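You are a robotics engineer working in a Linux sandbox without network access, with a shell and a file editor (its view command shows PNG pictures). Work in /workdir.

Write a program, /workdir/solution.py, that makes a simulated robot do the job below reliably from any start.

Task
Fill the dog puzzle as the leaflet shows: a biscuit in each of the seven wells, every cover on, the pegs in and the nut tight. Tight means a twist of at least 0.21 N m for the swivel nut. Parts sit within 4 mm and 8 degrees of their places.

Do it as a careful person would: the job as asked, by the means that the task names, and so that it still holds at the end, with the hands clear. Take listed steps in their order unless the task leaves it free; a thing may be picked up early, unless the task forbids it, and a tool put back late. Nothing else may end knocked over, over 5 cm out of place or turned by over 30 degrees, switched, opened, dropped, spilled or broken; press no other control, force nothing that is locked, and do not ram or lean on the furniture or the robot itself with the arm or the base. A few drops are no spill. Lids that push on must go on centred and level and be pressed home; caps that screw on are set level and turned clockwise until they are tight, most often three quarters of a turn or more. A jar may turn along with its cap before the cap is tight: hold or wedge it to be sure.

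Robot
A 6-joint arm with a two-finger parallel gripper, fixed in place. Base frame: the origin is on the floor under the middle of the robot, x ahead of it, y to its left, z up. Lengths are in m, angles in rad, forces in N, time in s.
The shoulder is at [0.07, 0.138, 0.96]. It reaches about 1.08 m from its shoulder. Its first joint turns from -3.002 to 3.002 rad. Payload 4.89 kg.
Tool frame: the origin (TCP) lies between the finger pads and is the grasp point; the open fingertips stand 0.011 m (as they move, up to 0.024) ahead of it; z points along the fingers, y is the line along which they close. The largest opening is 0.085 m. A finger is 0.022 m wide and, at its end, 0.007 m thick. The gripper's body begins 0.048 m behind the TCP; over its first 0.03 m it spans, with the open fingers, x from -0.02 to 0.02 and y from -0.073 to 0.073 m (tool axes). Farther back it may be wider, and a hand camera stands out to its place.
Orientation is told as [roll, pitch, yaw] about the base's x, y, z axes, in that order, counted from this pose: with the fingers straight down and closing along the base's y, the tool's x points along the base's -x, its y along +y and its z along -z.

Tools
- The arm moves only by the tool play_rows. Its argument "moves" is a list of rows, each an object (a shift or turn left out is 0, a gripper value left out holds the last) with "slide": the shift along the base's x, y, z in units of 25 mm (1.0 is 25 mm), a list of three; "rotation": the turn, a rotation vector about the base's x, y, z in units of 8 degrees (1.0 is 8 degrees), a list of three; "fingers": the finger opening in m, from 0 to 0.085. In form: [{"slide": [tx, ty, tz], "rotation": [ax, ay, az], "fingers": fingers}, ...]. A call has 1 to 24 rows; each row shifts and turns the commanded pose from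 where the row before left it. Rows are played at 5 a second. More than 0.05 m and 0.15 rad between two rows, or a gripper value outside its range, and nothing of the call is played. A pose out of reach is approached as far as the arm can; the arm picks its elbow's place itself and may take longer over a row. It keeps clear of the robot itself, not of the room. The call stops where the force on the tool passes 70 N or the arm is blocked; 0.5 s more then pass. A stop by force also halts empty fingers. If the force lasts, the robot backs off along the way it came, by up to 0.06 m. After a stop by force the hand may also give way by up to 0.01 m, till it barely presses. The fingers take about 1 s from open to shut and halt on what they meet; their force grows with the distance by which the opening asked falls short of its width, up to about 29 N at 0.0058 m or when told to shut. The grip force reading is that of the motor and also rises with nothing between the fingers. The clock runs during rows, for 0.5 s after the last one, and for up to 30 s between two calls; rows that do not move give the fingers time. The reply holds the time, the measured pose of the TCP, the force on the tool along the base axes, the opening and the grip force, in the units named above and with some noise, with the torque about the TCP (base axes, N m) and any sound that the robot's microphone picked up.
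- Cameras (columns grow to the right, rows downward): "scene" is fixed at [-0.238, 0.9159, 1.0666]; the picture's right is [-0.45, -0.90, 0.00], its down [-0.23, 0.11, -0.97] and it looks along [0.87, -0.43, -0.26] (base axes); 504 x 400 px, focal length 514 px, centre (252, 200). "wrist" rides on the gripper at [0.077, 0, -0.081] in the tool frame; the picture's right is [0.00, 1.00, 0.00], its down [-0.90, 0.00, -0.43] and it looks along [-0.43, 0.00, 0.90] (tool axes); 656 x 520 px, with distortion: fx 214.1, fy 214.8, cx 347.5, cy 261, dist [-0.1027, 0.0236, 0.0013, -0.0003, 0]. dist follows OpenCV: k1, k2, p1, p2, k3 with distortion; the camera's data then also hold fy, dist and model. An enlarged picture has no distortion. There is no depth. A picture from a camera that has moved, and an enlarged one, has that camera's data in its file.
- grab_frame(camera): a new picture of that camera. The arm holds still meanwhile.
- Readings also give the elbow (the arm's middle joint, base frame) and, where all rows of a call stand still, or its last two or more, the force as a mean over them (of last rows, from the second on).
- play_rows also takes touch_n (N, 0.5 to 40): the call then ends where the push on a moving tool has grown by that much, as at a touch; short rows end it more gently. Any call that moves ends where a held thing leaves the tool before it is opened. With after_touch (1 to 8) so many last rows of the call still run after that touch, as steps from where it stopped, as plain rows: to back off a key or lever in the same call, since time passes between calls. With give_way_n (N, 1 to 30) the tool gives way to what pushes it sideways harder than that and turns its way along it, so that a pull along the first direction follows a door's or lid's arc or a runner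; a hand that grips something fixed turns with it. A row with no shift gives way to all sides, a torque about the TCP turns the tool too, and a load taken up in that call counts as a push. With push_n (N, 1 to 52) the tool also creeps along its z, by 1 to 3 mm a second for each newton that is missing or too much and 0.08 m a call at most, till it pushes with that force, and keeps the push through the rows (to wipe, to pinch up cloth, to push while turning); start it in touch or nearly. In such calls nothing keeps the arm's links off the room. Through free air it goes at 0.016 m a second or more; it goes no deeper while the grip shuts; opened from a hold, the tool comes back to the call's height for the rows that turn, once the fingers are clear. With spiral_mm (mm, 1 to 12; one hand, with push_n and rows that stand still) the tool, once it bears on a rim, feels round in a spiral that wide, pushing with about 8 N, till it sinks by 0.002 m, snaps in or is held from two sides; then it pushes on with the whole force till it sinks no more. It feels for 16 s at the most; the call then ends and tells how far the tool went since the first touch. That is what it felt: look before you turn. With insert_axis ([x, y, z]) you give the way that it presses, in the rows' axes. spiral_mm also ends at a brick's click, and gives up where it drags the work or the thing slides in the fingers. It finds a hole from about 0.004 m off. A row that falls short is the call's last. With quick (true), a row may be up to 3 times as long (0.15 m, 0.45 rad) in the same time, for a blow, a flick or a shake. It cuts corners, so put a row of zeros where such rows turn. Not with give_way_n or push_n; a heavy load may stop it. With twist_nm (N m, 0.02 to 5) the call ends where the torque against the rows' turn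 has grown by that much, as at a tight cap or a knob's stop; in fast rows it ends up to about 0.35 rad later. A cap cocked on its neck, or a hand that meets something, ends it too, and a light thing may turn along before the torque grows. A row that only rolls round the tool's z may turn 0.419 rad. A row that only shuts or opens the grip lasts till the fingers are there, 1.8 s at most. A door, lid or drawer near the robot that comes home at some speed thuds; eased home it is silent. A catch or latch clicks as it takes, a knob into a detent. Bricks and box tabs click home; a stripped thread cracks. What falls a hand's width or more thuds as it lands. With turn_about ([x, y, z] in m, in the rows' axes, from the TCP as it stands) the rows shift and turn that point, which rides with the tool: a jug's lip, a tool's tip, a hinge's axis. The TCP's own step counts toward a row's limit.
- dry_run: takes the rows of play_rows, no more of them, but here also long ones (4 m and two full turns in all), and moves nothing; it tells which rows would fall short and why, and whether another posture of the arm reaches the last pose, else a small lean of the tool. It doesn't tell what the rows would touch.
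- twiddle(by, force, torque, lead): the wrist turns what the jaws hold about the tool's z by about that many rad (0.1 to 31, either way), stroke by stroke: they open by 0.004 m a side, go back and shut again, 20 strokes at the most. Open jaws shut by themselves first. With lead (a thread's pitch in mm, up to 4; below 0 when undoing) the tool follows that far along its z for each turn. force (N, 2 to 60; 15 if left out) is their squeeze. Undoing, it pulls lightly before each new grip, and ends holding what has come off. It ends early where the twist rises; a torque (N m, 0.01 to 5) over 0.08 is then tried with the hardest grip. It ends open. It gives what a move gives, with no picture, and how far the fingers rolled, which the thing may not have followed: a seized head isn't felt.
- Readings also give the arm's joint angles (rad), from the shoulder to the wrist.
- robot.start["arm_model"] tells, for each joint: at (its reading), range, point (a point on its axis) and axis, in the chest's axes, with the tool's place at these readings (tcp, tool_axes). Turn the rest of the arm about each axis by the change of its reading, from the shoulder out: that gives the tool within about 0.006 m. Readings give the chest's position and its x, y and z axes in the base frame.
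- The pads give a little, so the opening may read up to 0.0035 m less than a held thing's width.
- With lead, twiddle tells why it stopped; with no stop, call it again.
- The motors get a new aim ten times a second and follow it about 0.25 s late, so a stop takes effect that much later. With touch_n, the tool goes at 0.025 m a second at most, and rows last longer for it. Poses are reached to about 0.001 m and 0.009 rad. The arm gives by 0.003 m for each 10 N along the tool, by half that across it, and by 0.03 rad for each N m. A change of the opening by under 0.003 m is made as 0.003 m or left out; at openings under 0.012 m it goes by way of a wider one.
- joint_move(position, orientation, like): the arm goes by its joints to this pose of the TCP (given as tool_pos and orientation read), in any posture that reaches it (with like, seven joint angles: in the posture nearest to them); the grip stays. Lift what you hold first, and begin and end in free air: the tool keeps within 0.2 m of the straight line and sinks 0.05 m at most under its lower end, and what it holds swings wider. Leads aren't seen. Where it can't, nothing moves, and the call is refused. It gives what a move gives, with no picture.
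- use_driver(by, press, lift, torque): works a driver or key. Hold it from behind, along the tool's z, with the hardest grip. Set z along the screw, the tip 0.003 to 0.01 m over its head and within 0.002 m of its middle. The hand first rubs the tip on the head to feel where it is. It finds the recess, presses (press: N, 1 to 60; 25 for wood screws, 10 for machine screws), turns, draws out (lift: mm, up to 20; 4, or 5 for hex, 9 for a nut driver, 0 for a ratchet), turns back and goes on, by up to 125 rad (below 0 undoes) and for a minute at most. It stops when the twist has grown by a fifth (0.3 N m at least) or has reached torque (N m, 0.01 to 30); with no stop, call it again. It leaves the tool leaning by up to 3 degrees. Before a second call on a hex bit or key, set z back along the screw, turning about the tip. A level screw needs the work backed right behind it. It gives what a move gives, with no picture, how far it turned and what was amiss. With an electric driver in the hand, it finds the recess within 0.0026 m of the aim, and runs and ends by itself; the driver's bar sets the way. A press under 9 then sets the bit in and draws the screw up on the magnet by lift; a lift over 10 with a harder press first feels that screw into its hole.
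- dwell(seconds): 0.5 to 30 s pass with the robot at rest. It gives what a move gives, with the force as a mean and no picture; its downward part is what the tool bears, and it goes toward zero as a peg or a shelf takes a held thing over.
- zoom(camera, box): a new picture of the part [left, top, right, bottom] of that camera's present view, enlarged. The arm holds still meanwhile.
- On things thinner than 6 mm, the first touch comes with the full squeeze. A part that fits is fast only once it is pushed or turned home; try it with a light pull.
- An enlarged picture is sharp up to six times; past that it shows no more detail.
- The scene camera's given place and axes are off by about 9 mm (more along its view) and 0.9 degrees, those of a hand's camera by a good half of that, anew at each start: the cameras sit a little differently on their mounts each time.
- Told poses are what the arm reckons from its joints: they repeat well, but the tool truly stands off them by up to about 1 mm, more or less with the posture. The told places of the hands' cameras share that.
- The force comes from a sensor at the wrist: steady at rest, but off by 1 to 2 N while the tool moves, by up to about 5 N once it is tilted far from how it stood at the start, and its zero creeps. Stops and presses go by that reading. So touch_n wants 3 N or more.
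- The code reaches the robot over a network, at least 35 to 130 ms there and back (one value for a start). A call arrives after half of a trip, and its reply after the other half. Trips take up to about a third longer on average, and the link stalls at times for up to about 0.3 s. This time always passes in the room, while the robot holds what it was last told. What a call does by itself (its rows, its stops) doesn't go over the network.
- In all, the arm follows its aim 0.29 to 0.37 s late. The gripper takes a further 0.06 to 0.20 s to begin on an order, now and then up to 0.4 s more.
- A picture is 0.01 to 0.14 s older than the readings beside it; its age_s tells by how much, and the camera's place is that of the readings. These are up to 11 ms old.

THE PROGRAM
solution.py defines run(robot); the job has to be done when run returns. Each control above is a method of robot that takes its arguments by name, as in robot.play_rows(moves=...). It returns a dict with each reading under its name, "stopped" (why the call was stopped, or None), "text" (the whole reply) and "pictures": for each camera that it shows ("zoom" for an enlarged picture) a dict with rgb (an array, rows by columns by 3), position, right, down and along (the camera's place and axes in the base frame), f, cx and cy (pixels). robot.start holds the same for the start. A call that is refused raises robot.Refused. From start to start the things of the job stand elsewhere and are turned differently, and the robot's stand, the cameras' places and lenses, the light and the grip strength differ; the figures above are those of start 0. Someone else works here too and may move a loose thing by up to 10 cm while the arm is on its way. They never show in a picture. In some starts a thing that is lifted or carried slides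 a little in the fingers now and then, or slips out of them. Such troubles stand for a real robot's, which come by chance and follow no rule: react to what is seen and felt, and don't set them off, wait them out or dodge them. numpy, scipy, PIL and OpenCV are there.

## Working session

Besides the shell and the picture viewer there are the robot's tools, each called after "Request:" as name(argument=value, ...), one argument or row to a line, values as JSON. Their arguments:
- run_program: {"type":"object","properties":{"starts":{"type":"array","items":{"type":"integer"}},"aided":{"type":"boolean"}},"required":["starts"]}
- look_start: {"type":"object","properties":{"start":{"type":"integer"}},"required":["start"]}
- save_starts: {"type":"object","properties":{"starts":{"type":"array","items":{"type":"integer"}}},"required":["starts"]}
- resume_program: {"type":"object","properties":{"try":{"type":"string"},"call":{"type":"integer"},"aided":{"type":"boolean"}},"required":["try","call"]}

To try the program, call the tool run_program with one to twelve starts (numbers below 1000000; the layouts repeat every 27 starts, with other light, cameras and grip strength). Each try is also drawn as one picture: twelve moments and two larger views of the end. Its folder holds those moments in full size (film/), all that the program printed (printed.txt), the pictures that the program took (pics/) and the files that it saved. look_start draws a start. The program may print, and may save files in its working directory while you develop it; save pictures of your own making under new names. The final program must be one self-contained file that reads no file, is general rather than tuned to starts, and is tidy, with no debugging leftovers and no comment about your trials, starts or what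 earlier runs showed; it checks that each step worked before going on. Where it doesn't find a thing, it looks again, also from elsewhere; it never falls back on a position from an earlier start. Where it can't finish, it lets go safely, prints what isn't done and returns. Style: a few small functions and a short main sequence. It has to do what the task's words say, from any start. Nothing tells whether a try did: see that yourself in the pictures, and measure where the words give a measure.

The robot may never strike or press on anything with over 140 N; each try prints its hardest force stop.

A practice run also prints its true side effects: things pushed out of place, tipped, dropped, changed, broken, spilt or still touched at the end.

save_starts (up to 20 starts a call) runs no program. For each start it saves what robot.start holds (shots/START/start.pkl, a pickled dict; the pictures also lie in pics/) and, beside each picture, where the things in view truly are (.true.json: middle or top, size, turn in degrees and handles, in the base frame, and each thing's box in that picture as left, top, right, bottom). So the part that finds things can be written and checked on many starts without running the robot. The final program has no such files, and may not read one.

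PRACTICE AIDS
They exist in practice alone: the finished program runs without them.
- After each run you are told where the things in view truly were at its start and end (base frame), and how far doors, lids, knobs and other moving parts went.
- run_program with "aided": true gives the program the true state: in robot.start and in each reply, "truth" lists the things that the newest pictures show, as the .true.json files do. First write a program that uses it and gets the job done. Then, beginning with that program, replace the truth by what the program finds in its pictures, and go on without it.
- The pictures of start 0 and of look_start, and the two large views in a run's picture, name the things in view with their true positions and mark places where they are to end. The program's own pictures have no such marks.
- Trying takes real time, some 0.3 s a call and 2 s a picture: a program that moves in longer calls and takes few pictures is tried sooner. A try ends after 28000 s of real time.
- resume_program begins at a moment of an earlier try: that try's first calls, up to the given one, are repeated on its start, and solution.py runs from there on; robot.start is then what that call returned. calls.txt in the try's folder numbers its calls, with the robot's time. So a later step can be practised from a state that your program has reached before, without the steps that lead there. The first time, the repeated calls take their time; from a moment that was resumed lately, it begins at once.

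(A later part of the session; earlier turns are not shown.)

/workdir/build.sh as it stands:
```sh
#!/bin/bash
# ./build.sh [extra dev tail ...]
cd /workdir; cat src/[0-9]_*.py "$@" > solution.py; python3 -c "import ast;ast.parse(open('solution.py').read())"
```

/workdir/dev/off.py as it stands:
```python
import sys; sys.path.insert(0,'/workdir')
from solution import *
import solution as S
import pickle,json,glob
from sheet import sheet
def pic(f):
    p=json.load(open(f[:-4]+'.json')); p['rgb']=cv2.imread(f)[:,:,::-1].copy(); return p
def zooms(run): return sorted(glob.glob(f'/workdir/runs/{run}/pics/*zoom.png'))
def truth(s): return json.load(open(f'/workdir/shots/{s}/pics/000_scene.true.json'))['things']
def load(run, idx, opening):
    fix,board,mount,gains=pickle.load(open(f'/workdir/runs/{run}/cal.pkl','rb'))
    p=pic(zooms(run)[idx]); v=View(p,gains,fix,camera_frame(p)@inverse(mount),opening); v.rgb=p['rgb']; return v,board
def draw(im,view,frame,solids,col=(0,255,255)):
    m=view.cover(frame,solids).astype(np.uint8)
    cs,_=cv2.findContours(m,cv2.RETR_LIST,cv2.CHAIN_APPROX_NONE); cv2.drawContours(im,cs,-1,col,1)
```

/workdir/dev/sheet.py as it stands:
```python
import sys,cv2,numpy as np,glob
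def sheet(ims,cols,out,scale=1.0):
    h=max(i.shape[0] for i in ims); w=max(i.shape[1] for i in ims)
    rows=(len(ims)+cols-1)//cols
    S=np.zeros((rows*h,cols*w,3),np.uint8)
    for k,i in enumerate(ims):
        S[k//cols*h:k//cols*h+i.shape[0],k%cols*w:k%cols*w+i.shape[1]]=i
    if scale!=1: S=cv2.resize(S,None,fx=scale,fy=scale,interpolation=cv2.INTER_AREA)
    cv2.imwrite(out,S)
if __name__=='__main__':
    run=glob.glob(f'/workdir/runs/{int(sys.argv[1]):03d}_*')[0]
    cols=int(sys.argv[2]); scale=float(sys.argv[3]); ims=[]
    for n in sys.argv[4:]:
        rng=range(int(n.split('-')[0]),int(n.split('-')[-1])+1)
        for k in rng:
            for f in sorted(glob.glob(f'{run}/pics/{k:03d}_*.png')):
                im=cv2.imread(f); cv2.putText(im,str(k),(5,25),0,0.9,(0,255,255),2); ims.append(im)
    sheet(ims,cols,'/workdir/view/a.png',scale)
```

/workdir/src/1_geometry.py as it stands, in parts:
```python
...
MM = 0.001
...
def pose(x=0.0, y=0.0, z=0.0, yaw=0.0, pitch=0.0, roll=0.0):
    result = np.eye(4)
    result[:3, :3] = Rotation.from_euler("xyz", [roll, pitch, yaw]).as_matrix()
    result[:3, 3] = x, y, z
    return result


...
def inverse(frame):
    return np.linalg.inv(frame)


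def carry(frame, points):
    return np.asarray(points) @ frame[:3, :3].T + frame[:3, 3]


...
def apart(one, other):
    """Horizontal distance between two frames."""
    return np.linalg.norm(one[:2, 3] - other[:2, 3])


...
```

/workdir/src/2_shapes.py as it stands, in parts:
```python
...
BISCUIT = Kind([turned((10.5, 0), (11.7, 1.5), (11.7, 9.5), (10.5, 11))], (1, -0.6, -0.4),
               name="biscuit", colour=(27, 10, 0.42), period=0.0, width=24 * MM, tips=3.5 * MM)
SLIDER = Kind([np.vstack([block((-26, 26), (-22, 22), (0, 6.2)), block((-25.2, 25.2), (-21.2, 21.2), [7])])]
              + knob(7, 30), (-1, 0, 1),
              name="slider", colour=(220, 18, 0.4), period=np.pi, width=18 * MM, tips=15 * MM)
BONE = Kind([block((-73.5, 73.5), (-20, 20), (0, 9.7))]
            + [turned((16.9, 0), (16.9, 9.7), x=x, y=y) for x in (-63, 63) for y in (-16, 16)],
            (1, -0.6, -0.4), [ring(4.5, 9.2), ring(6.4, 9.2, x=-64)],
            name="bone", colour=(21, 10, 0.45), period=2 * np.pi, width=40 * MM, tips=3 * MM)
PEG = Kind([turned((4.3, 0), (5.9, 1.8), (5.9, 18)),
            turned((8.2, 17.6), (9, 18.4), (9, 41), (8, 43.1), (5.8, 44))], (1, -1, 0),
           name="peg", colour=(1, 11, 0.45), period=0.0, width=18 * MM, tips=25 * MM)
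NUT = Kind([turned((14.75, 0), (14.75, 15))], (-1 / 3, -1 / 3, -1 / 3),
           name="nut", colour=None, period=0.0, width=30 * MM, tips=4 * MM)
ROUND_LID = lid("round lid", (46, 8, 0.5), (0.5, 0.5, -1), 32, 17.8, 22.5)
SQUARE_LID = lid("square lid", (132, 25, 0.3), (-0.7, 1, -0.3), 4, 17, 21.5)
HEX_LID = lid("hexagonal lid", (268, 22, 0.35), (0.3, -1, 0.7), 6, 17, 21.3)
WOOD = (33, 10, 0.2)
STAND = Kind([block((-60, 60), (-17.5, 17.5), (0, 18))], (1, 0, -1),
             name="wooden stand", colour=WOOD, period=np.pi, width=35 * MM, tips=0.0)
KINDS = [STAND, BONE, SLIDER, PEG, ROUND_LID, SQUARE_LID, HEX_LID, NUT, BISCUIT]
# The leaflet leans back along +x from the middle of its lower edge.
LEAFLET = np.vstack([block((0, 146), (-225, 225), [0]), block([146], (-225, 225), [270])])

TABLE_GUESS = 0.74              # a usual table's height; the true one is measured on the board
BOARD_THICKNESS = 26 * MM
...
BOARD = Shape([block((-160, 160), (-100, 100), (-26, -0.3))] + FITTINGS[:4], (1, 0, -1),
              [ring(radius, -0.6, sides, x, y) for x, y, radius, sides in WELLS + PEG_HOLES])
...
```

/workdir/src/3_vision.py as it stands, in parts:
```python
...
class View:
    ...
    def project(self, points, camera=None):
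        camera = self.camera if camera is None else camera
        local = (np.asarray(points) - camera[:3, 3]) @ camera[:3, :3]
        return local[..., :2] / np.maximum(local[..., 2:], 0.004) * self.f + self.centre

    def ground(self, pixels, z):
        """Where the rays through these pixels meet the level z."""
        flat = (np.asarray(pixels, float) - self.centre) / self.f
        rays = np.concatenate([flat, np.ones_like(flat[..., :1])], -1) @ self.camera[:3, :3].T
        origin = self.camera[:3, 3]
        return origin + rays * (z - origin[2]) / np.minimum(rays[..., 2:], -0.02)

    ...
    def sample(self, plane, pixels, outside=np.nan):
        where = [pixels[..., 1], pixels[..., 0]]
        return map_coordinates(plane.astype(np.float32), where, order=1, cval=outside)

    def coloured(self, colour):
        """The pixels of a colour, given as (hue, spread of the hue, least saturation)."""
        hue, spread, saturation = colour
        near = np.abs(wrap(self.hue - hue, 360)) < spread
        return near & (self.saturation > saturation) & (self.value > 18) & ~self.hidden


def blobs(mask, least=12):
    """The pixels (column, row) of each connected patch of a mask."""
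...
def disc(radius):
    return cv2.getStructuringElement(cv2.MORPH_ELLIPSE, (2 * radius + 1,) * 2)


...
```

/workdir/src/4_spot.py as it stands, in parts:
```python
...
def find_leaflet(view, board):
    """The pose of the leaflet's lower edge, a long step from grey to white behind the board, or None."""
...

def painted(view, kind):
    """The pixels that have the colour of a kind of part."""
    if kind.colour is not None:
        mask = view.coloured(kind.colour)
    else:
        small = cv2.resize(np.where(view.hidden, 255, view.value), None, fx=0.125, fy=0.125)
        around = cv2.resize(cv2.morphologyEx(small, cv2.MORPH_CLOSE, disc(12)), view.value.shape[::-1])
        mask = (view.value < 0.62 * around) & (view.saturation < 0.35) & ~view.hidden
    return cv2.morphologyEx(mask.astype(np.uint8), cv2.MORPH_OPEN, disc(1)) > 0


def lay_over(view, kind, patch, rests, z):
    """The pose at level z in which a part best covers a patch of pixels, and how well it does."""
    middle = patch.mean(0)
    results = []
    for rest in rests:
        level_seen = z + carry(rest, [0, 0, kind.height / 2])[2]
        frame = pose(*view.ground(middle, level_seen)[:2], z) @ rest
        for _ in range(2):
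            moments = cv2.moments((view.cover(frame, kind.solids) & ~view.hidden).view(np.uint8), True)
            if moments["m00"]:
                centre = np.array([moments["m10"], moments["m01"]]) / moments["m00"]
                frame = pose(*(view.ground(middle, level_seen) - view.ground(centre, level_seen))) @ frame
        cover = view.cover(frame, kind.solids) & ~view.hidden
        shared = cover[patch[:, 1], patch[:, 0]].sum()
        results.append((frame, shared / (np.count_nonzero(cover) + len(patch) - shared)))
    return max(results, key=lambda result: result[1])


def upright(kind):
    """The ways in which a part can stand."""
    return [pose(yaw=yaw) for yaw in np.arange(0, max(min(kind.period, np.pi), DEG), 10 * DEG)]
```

View /workdir/view/a.png

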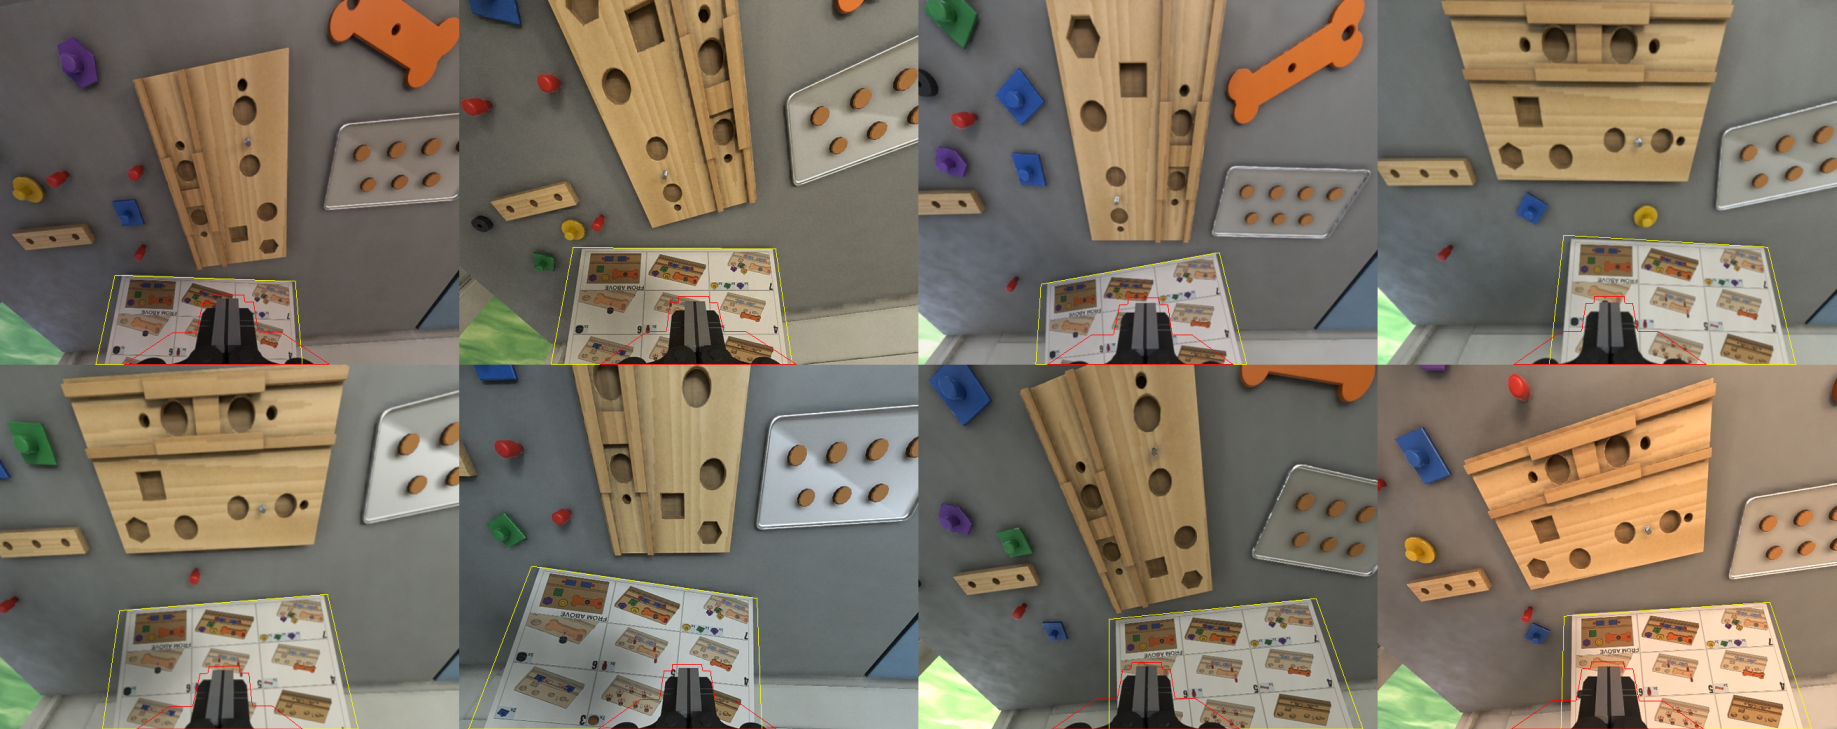

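```bash
cd /workdir; sed -i 's/(-225, 225)/(-215, 215)/g' src/2_shapes.py
cat > src/6_scene.py <<'E'


# ---------------------------------------------------------------- what stands where

@dataclass(eq=False)
class Part:
    kind: Kind
    frame: np.ndarray
    score: float = 1.0      # how well it matched the picture

    @property
    def middle(self):
        return carry(self.frame, [0, 0, self.kind.height / 2])


class Scene:
    """The board, the leaflet and the parts as they were last seen."""

    def __init__(self, board, leaflet):
        self.board, self.leaflet = board, leaflet
        self.loose = []
        self.done = []          # slots that have been filled

    @property
    def table(self):
        return self.board[2, 3] - BOARD_THICKNESS

    def on_board(self, point):
        return np.all(np.abs(carry(inverse(self.board), point)[:2]) < np.array([160, 100]) * MM)

    def explained(self, view, kind):
        """The pixels where the colour of a kind of part has some other reason."""
        mask = view.cover(self.leaflet, [LEAFLET])
        if kind in (STAND, BISCUIT, NUT):
            mask |= view.cover(self.board, BOARD.solids)
        if kind in (STAND, BISCUIT):
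            for part in self.loose:
                if part.kind in (STAND, BONE) and part.kind is not kind and part.score > 0.6:
                    mask |= view.cover(part.frame, part.kind.solids)
        return cv2.dilate(mask.view(np.uint8), disc(2)) > 0

    def spot(self, view, kind, mask):
        """The parts of one kind that a mask of their colour shows."""
        for patch in blobs(mask, 30):
            middle = view.ground(patch.mean(0), self.table + kind.height / 2)
            size = len(patch) / view.cover(pose(*middle[:2], self.table), kind.solids).sum().clip(1)
            if 0.3 < size < 2.5 and np.linalg.norm(middle - self.board[:3, 3]) < 0.75:
                aloft = self.on_board(view.ground(patch.mean(0), self.board[2, 3] + kind.height / 2))
                frame, score = lay_over(view, kind, patch, upright(kind), self.board[2, 3] if aloft else self.table)
                if score > 0.4:
                    yield Part(kind, frame, score)

    def update(self, view):
        """Brings the list of loose parts up to date with a picture."""
        for kind in KINDS:
            colour = painted(view, kind)
            found = list(self.spot(view, kind, colour & ~self.explained(view, kind)))
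            for part in [part for part in self.loose if part.kind is kind]:
                in_sight = view.sample(view.hidden, view.project(part.middle[None]), 1)[0] < 0.5
                cover = view.cover(part.frame, kind.solids) & ~view.hidden
                if any(apart(part.frame, new.frame) < 0.018 for new in found) or (
                        in_sight and colour[cover].sum() < 0.25 * cover.sum()):
                    self.loose.remove(part)
            self.loose += found
E
./build.sh
cat > dev/t2.py <<'E'
from off import *
import time
NAME={'dog biscuit':BISCUIT,'puzzle slider':SLIDER,'swivel bone':BONE,'locking peg':PEG,'round lid':ROUND_LID,'square lid':SQUARE_LID}
ims=[]
for s in (0,2,3,5,7,9,10,12):
    v,board=load(f'009_start{s}',7,0.0)
    sc=Scene(board,find_leaflet(v,board)); t=time.time()
    for i,o in ((1,.085),(2,.085),(6,0),(7,0),(9,0)):
        v,_=load(f'009_start{s}',i,o); sc.update(v)
    print(s,round(time.time()-t,1),end=' ')
    for k in KINDS:
        T=[t for t in truth(s) if NAME.get(t['name']) is k]
        print(k.name[:4],end=':')
        for p in sc.loose:
            if p.kind is k:
                e=min([np.linalg.norm(p.frame[:2,3]-t['centre'][:2])/MM for t in T],default=-1)
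                print(f'{p.score*100:.0f}/{e:.0f}',end=' ')
    print()
E
python3 dev/t2.py
```

```text
0 0.9 wood:89/-1 74/-1 bone:92/7 slid:95/3 93/2 peg:83/4 80/1 78/3 roun:93/1 squa:93/2 65/437 hexa:88/-1 nut:43/-1 63/-1 88/-1 bisc:77/1 81/7 82/6 81/5 76/8 77/6 78/5 
2 0.9 wood:70/-1 bone:80/14 slid:76/7 93/2 peg:85/0 80/0 83/1 roun:96/1 squa:88/0 45/312 hexa:95/-1 nut:42/-1 42/-1 47/-1 bisc:82/2 84/0 84/0 83/1 75/1 80/0 80/1 
3 1.0 wood:55/-1 72/-1 bone:88/4 slid:95/3 96/3 peg:80/2 74/1 72/5 roun:96/2 squa:94/4 hexa:93/-1 nut:60/-1 48/-1 43/-1 93/-1 72/-1 54/-1 bisc:74/1 76/1 75/1 73/1 72/1 71/1 69/1 
5 0.8 wood:71/-1 bone:87/1 slid:91/4 94/2 peg:87/1 76/1 69/2 roun:94/2 squa:94/1 hexa:95/-1 nut:95/-1 59/-1 44/-1 43/-1 bisc:73/2 76/4 76/3 75/2 77/5 70/3 71/3 
7 0.7 wood:62/-1 70/-1 bone:94/0 slid:89/2 97/1 peg:90/1 66/2 73/1 roun:98/0 squa:97/1 hexa:94/-1 nut:94/-1 55/-1 42/-1 bisc:75/1 73/2 66/2 85/3 75/2 76/4 73/2 
9 0.8 wood:74/-1 68/-1 bone:83/12 slid:66/7 97/1 peg:81/2 81/2 roun:98/2 squa:94/1 hexa:95/-1 nut:55/-1 bisc:77/5 83/5 82/4 81/4 78/4 78/4 78/3 
10 0.9 wood:71/-1 bone:73/9 slid:70/7 94/2 peg:75/1 74/0 75/1 roun:98/1 squa:93/1 hexa:94/-1 nut:46/-1 52/-1 52/-1 55/-1 bisc:78/3 85/4 84/4 83/6 81/5 81/5 79/6 
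12 0.9 wood:85/-1 60/-1 72/-1 bone:slid:98/1 91/1 peg:84/1 76/1 79/1 roun:94/0 squa:51/433 94/1 hexa:94/-1 nut:50/-1 94/-1 43/-1 60/-1 bisc:66/150 77/3 64/2 81/2 81/1 60/2 77/2 77/2 
```

```bash
cd /workdir; cat > dev/t3.py <<'E'
from off import *
ims=[]
for s,i in ((2,9),(9,9),(10,9),(12,6),(12,9),(0,9)):
    v,board=load(f'009_start{s}',i,0.0)
    gains=pickle.load(open(f'/workdir/runs/009_start{s}/cal.pkl','rb'))[3]
    im=np.clip(v.rgb*gains,0,255).astype(np.uint8)[:,:,::-1].copy()
    for k,c in ((NUT,(0,255,255)),(BONE,(255,0,0)),(PEG,(0,255,0)),(BISCUIT,(255,255,255))):
        cs,_=cv2.findContours(painted(v,k).astype(np.uint8),cv2.RETR_LIST,cv2.CHAIN_APPROX_NONE); cv2.drawContours(im,cs,-1,c,1)
    ims.append(im); print(s,gains)
sheet(ims,3,'/workdir/view/a.png',0.9)
E
python3 dev/t3.py
```

```text
2 [0.94830656 0.9763593  1.0864197 ]
9 [1.058997  0.9821883 0.964539 ]
10 [0.990991  0.9770115 1.0333334]
12 [0.8717949 1.0025252 1.170068 ]
12 [0.8717949 1.0025252 1.170068 ]
0 [0.93883795 1.009009   1.0609319 ]
```

View /workdir/view/a.png

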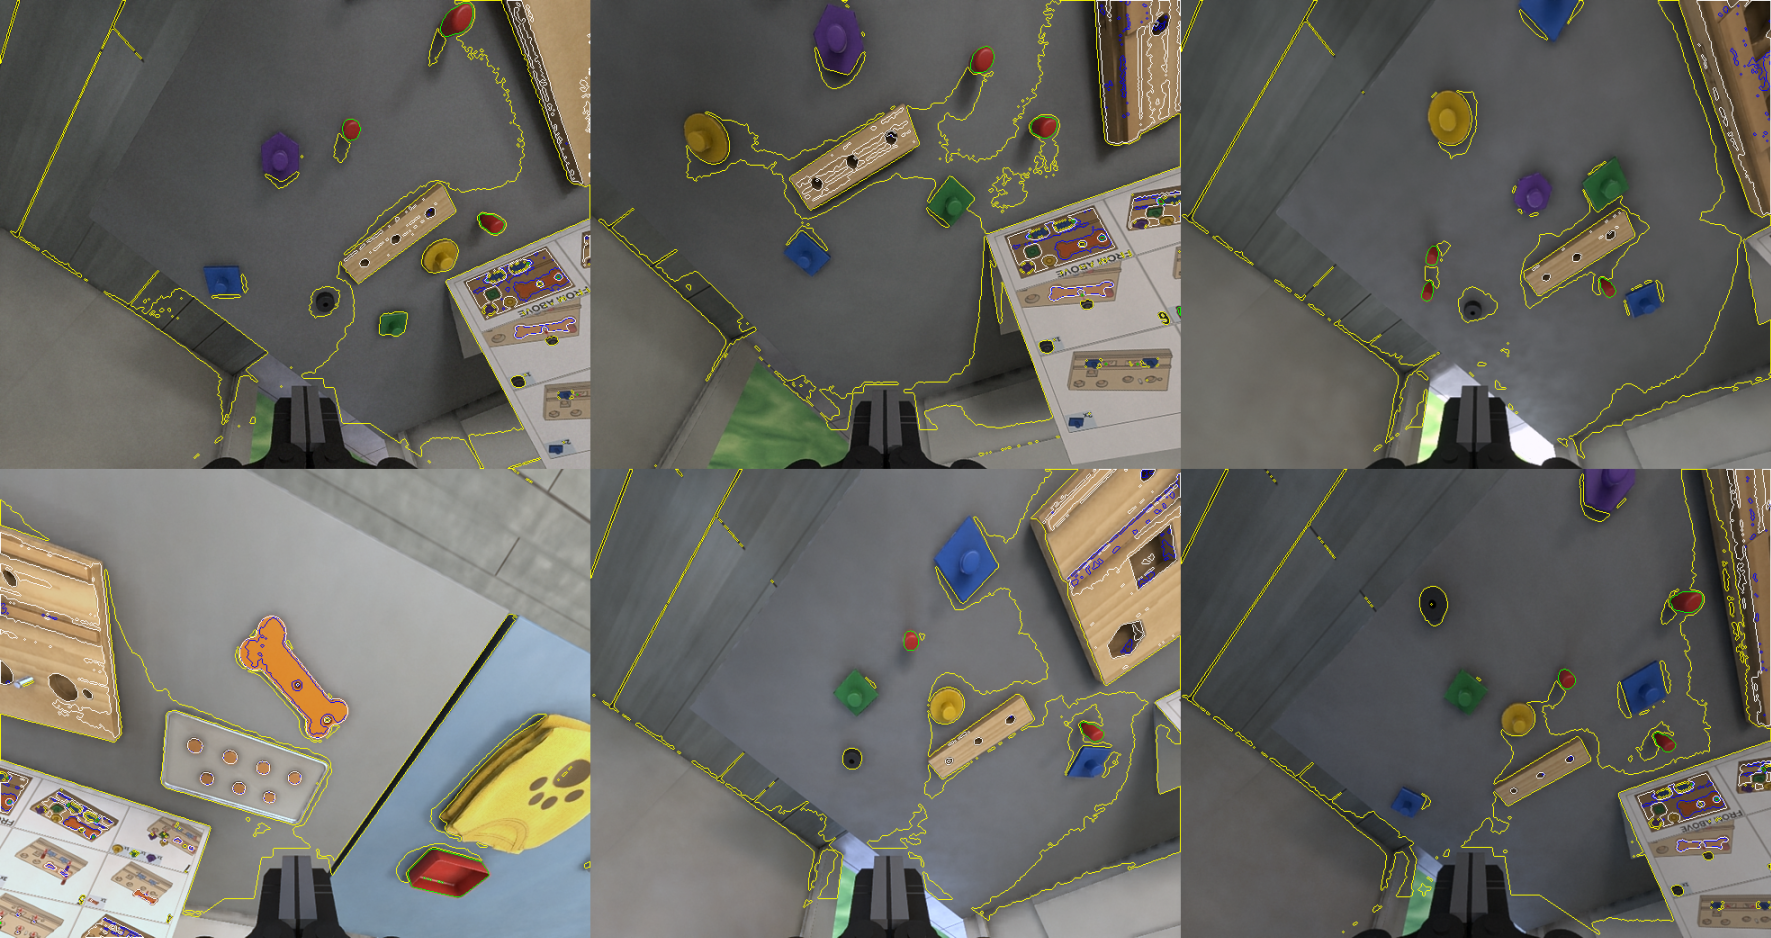

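```bash
cd /workdir; python3 - <<'E'
s=open('src/4_spot.py').read()
a=s.index("def painted"); b=s.index("def lay_over")
s=s[:a]+'''def painted(view, kind):
    """Masks of the pixels that have the colour of a kind of part, from lenient to strict."""
    if kind.colour is None:
        shrink = 8 / (view.f * 0.035 / max(view.camera[2, 3] - TABLE_GUESS, 0.1))
        small = cv2.resize(view.value.clip(0, 255).astype(np.uint8), None, fx=shrink, fy=shrink)
        around = cv2.resize(cv2.medianBlur(small, 25), view.value.shape[::-1])
        masks = [(view.value < share * around) & (view.saturation < 0.4) & ~view.hidden
                 for share in (0.8, 0.68, 0.56)]
    else:
        masks = [view.coloured(np.add(kind.colour, (0, 0, more))) for more in (0, 0.08, 0.16)]
    return [filled(cv2.morphologyEx(mask.view(np.uint8), cv2.MORPH_OPEN, disc(1))) & ~view.hidden for mask in masks]


def filled(mask):
    contours, _ = cv2.findContours(mask, cv2.RETR_EXTERNAL, cv2.CHAIN_APPROX_SIMPLE)
    return cv2.drawContours(mask, contours, -1, 1, cv2.FILLED) > 0


'''+s[b:]
open('src/4_spot.py','w').write(s)
s=open('src/6_scene.py').read()
s=s.replace('''            colour = painted(view, kind)
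            found = list(self.spot(view, kind, colour & ~self.explained(view, kind)))
''','''            masks, explained = painted(view, kind), self.explained(view, kind)
            found, colour = [], masks[0]
            for part in sorted((part for mask in masks for part in self.spot(view, kind, mask & ~explained)),
                               key=lambda part: -part.score):
                if all(apart(part.frame, other.frame) > kind.radius * 1.5 for other in found):
                    found.append(part)
''').replace("< 0.018 for new","< kind.radius * 1.5 for new").replace("score > 0.4:","score > 0.5:")
open('src/6_scene.py','w').write(s)
s=open('src/2_shapes.py').read()
s=s.replace("colour=(21, 10, 0.45), period=2","colour=(23, 13, 0.42), period=2").replace("colour=(27, 10, 0.42)","colour=(27, 11, 0.38)").replace("(1, 11, 0.45)","(1, 11, 0.35)").replace("(220, 18, 0.4)","(220, 18, 0.3)").replace("(46, 8, 0.5)","(46, 8, 0.42)").replace("(132, 25, 0.3)","(132, 25, 0.24)").replace("(268, 22, 0.35)","(268, 22, 0.28)")
open('src/2_shapes.py','w').write(s)
E
./build.sh; python3 dev/t2.py
```

```text
0 2.2 wood:76/-1 bone:92/7 52/337 slid:96/3 93/2 peg:89/4 88/1 87/3 roun:98/1 squa:83/543 95/2 69/440 hexa:89/-1 nut:91/-1 53/-1 bisc:81/1 85/6 84/5 84/7 81/5 80/8 79/6 
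2 2.2 wood:76/-1 bone:81/14 52/214 slid:77/7 96/2 peg:91/1 90/1 88/0 roun:96/1 squa:95/0 hexa:97/-1 nut:59/-1 97/-1 bisc:86/2 86/0 85/0 85/1 82/1 82/0 77/1 56/563 
3 2.6 wood:55/-1 75/-1 bone:89/4 slid:99/3 96/3 peg:92/3 83/1 82/5 roun:99/2 squa:94/4 hexa:96/-1 nut:54/-1 93/-1 bisc:79/0 79/1 78/1 77/1 76/1 75/1 75/1 
5 2.3 wood:74/-1 bone:88/1 slid:92/4 97/2 peg:94/1 87/1 80/2 roun:99/2 squa:94/1 hexa:97/-1 nut:76/-1 96/-1 67/-1 66/-1 bisc:76/2 81/5 80/3 80/3 80/2 75/3 74/4 
7 2.2 wood:63/-1 75/-1 bone:96/1 slid:89/2 96/0 peg:95/1 81/1 69/3 roun:98/0 squa:52/586 97/1 hexa:97/-1 nut:95/-1 60/-1 61/-1 bisc:79/1 78/2 71/2 87/3 79/3 79/2 76/2 
9 2.5 wood:72/-1 bone:84/13 76/442 slid:67/7 98/1 peg:89/2 88/2 roun:99/2 squa:95/2 hexa:96/-1 nut:61/-1 54/-1 bisc:85/5 85/4 83/4 80/3 80/5 80/4 79/5 
10 2.6 wood:77/-1 bone:73/9 78/340 slid:97/2 71/7 peg:85/1 85/1 83/0 roun:98/1 squa:94/1 hexa:96/-1 nut:53/-1 51/-1 92/-1 bisc:83/3 89/4 88/4 88/6 86/5 85/5 84/5 
12 2.4 wood:62/-1 75/-1 bone:91/2 55/467 slid:99/1 96/1 peg:90/1 87/1 86/1 roun:98/1 squa:60/438 95/1 hexa:96/-1 nut:94/-1 bisc:65/150 80/3 85/2 84/2 82/2 81/2 66/2 63/2 
```

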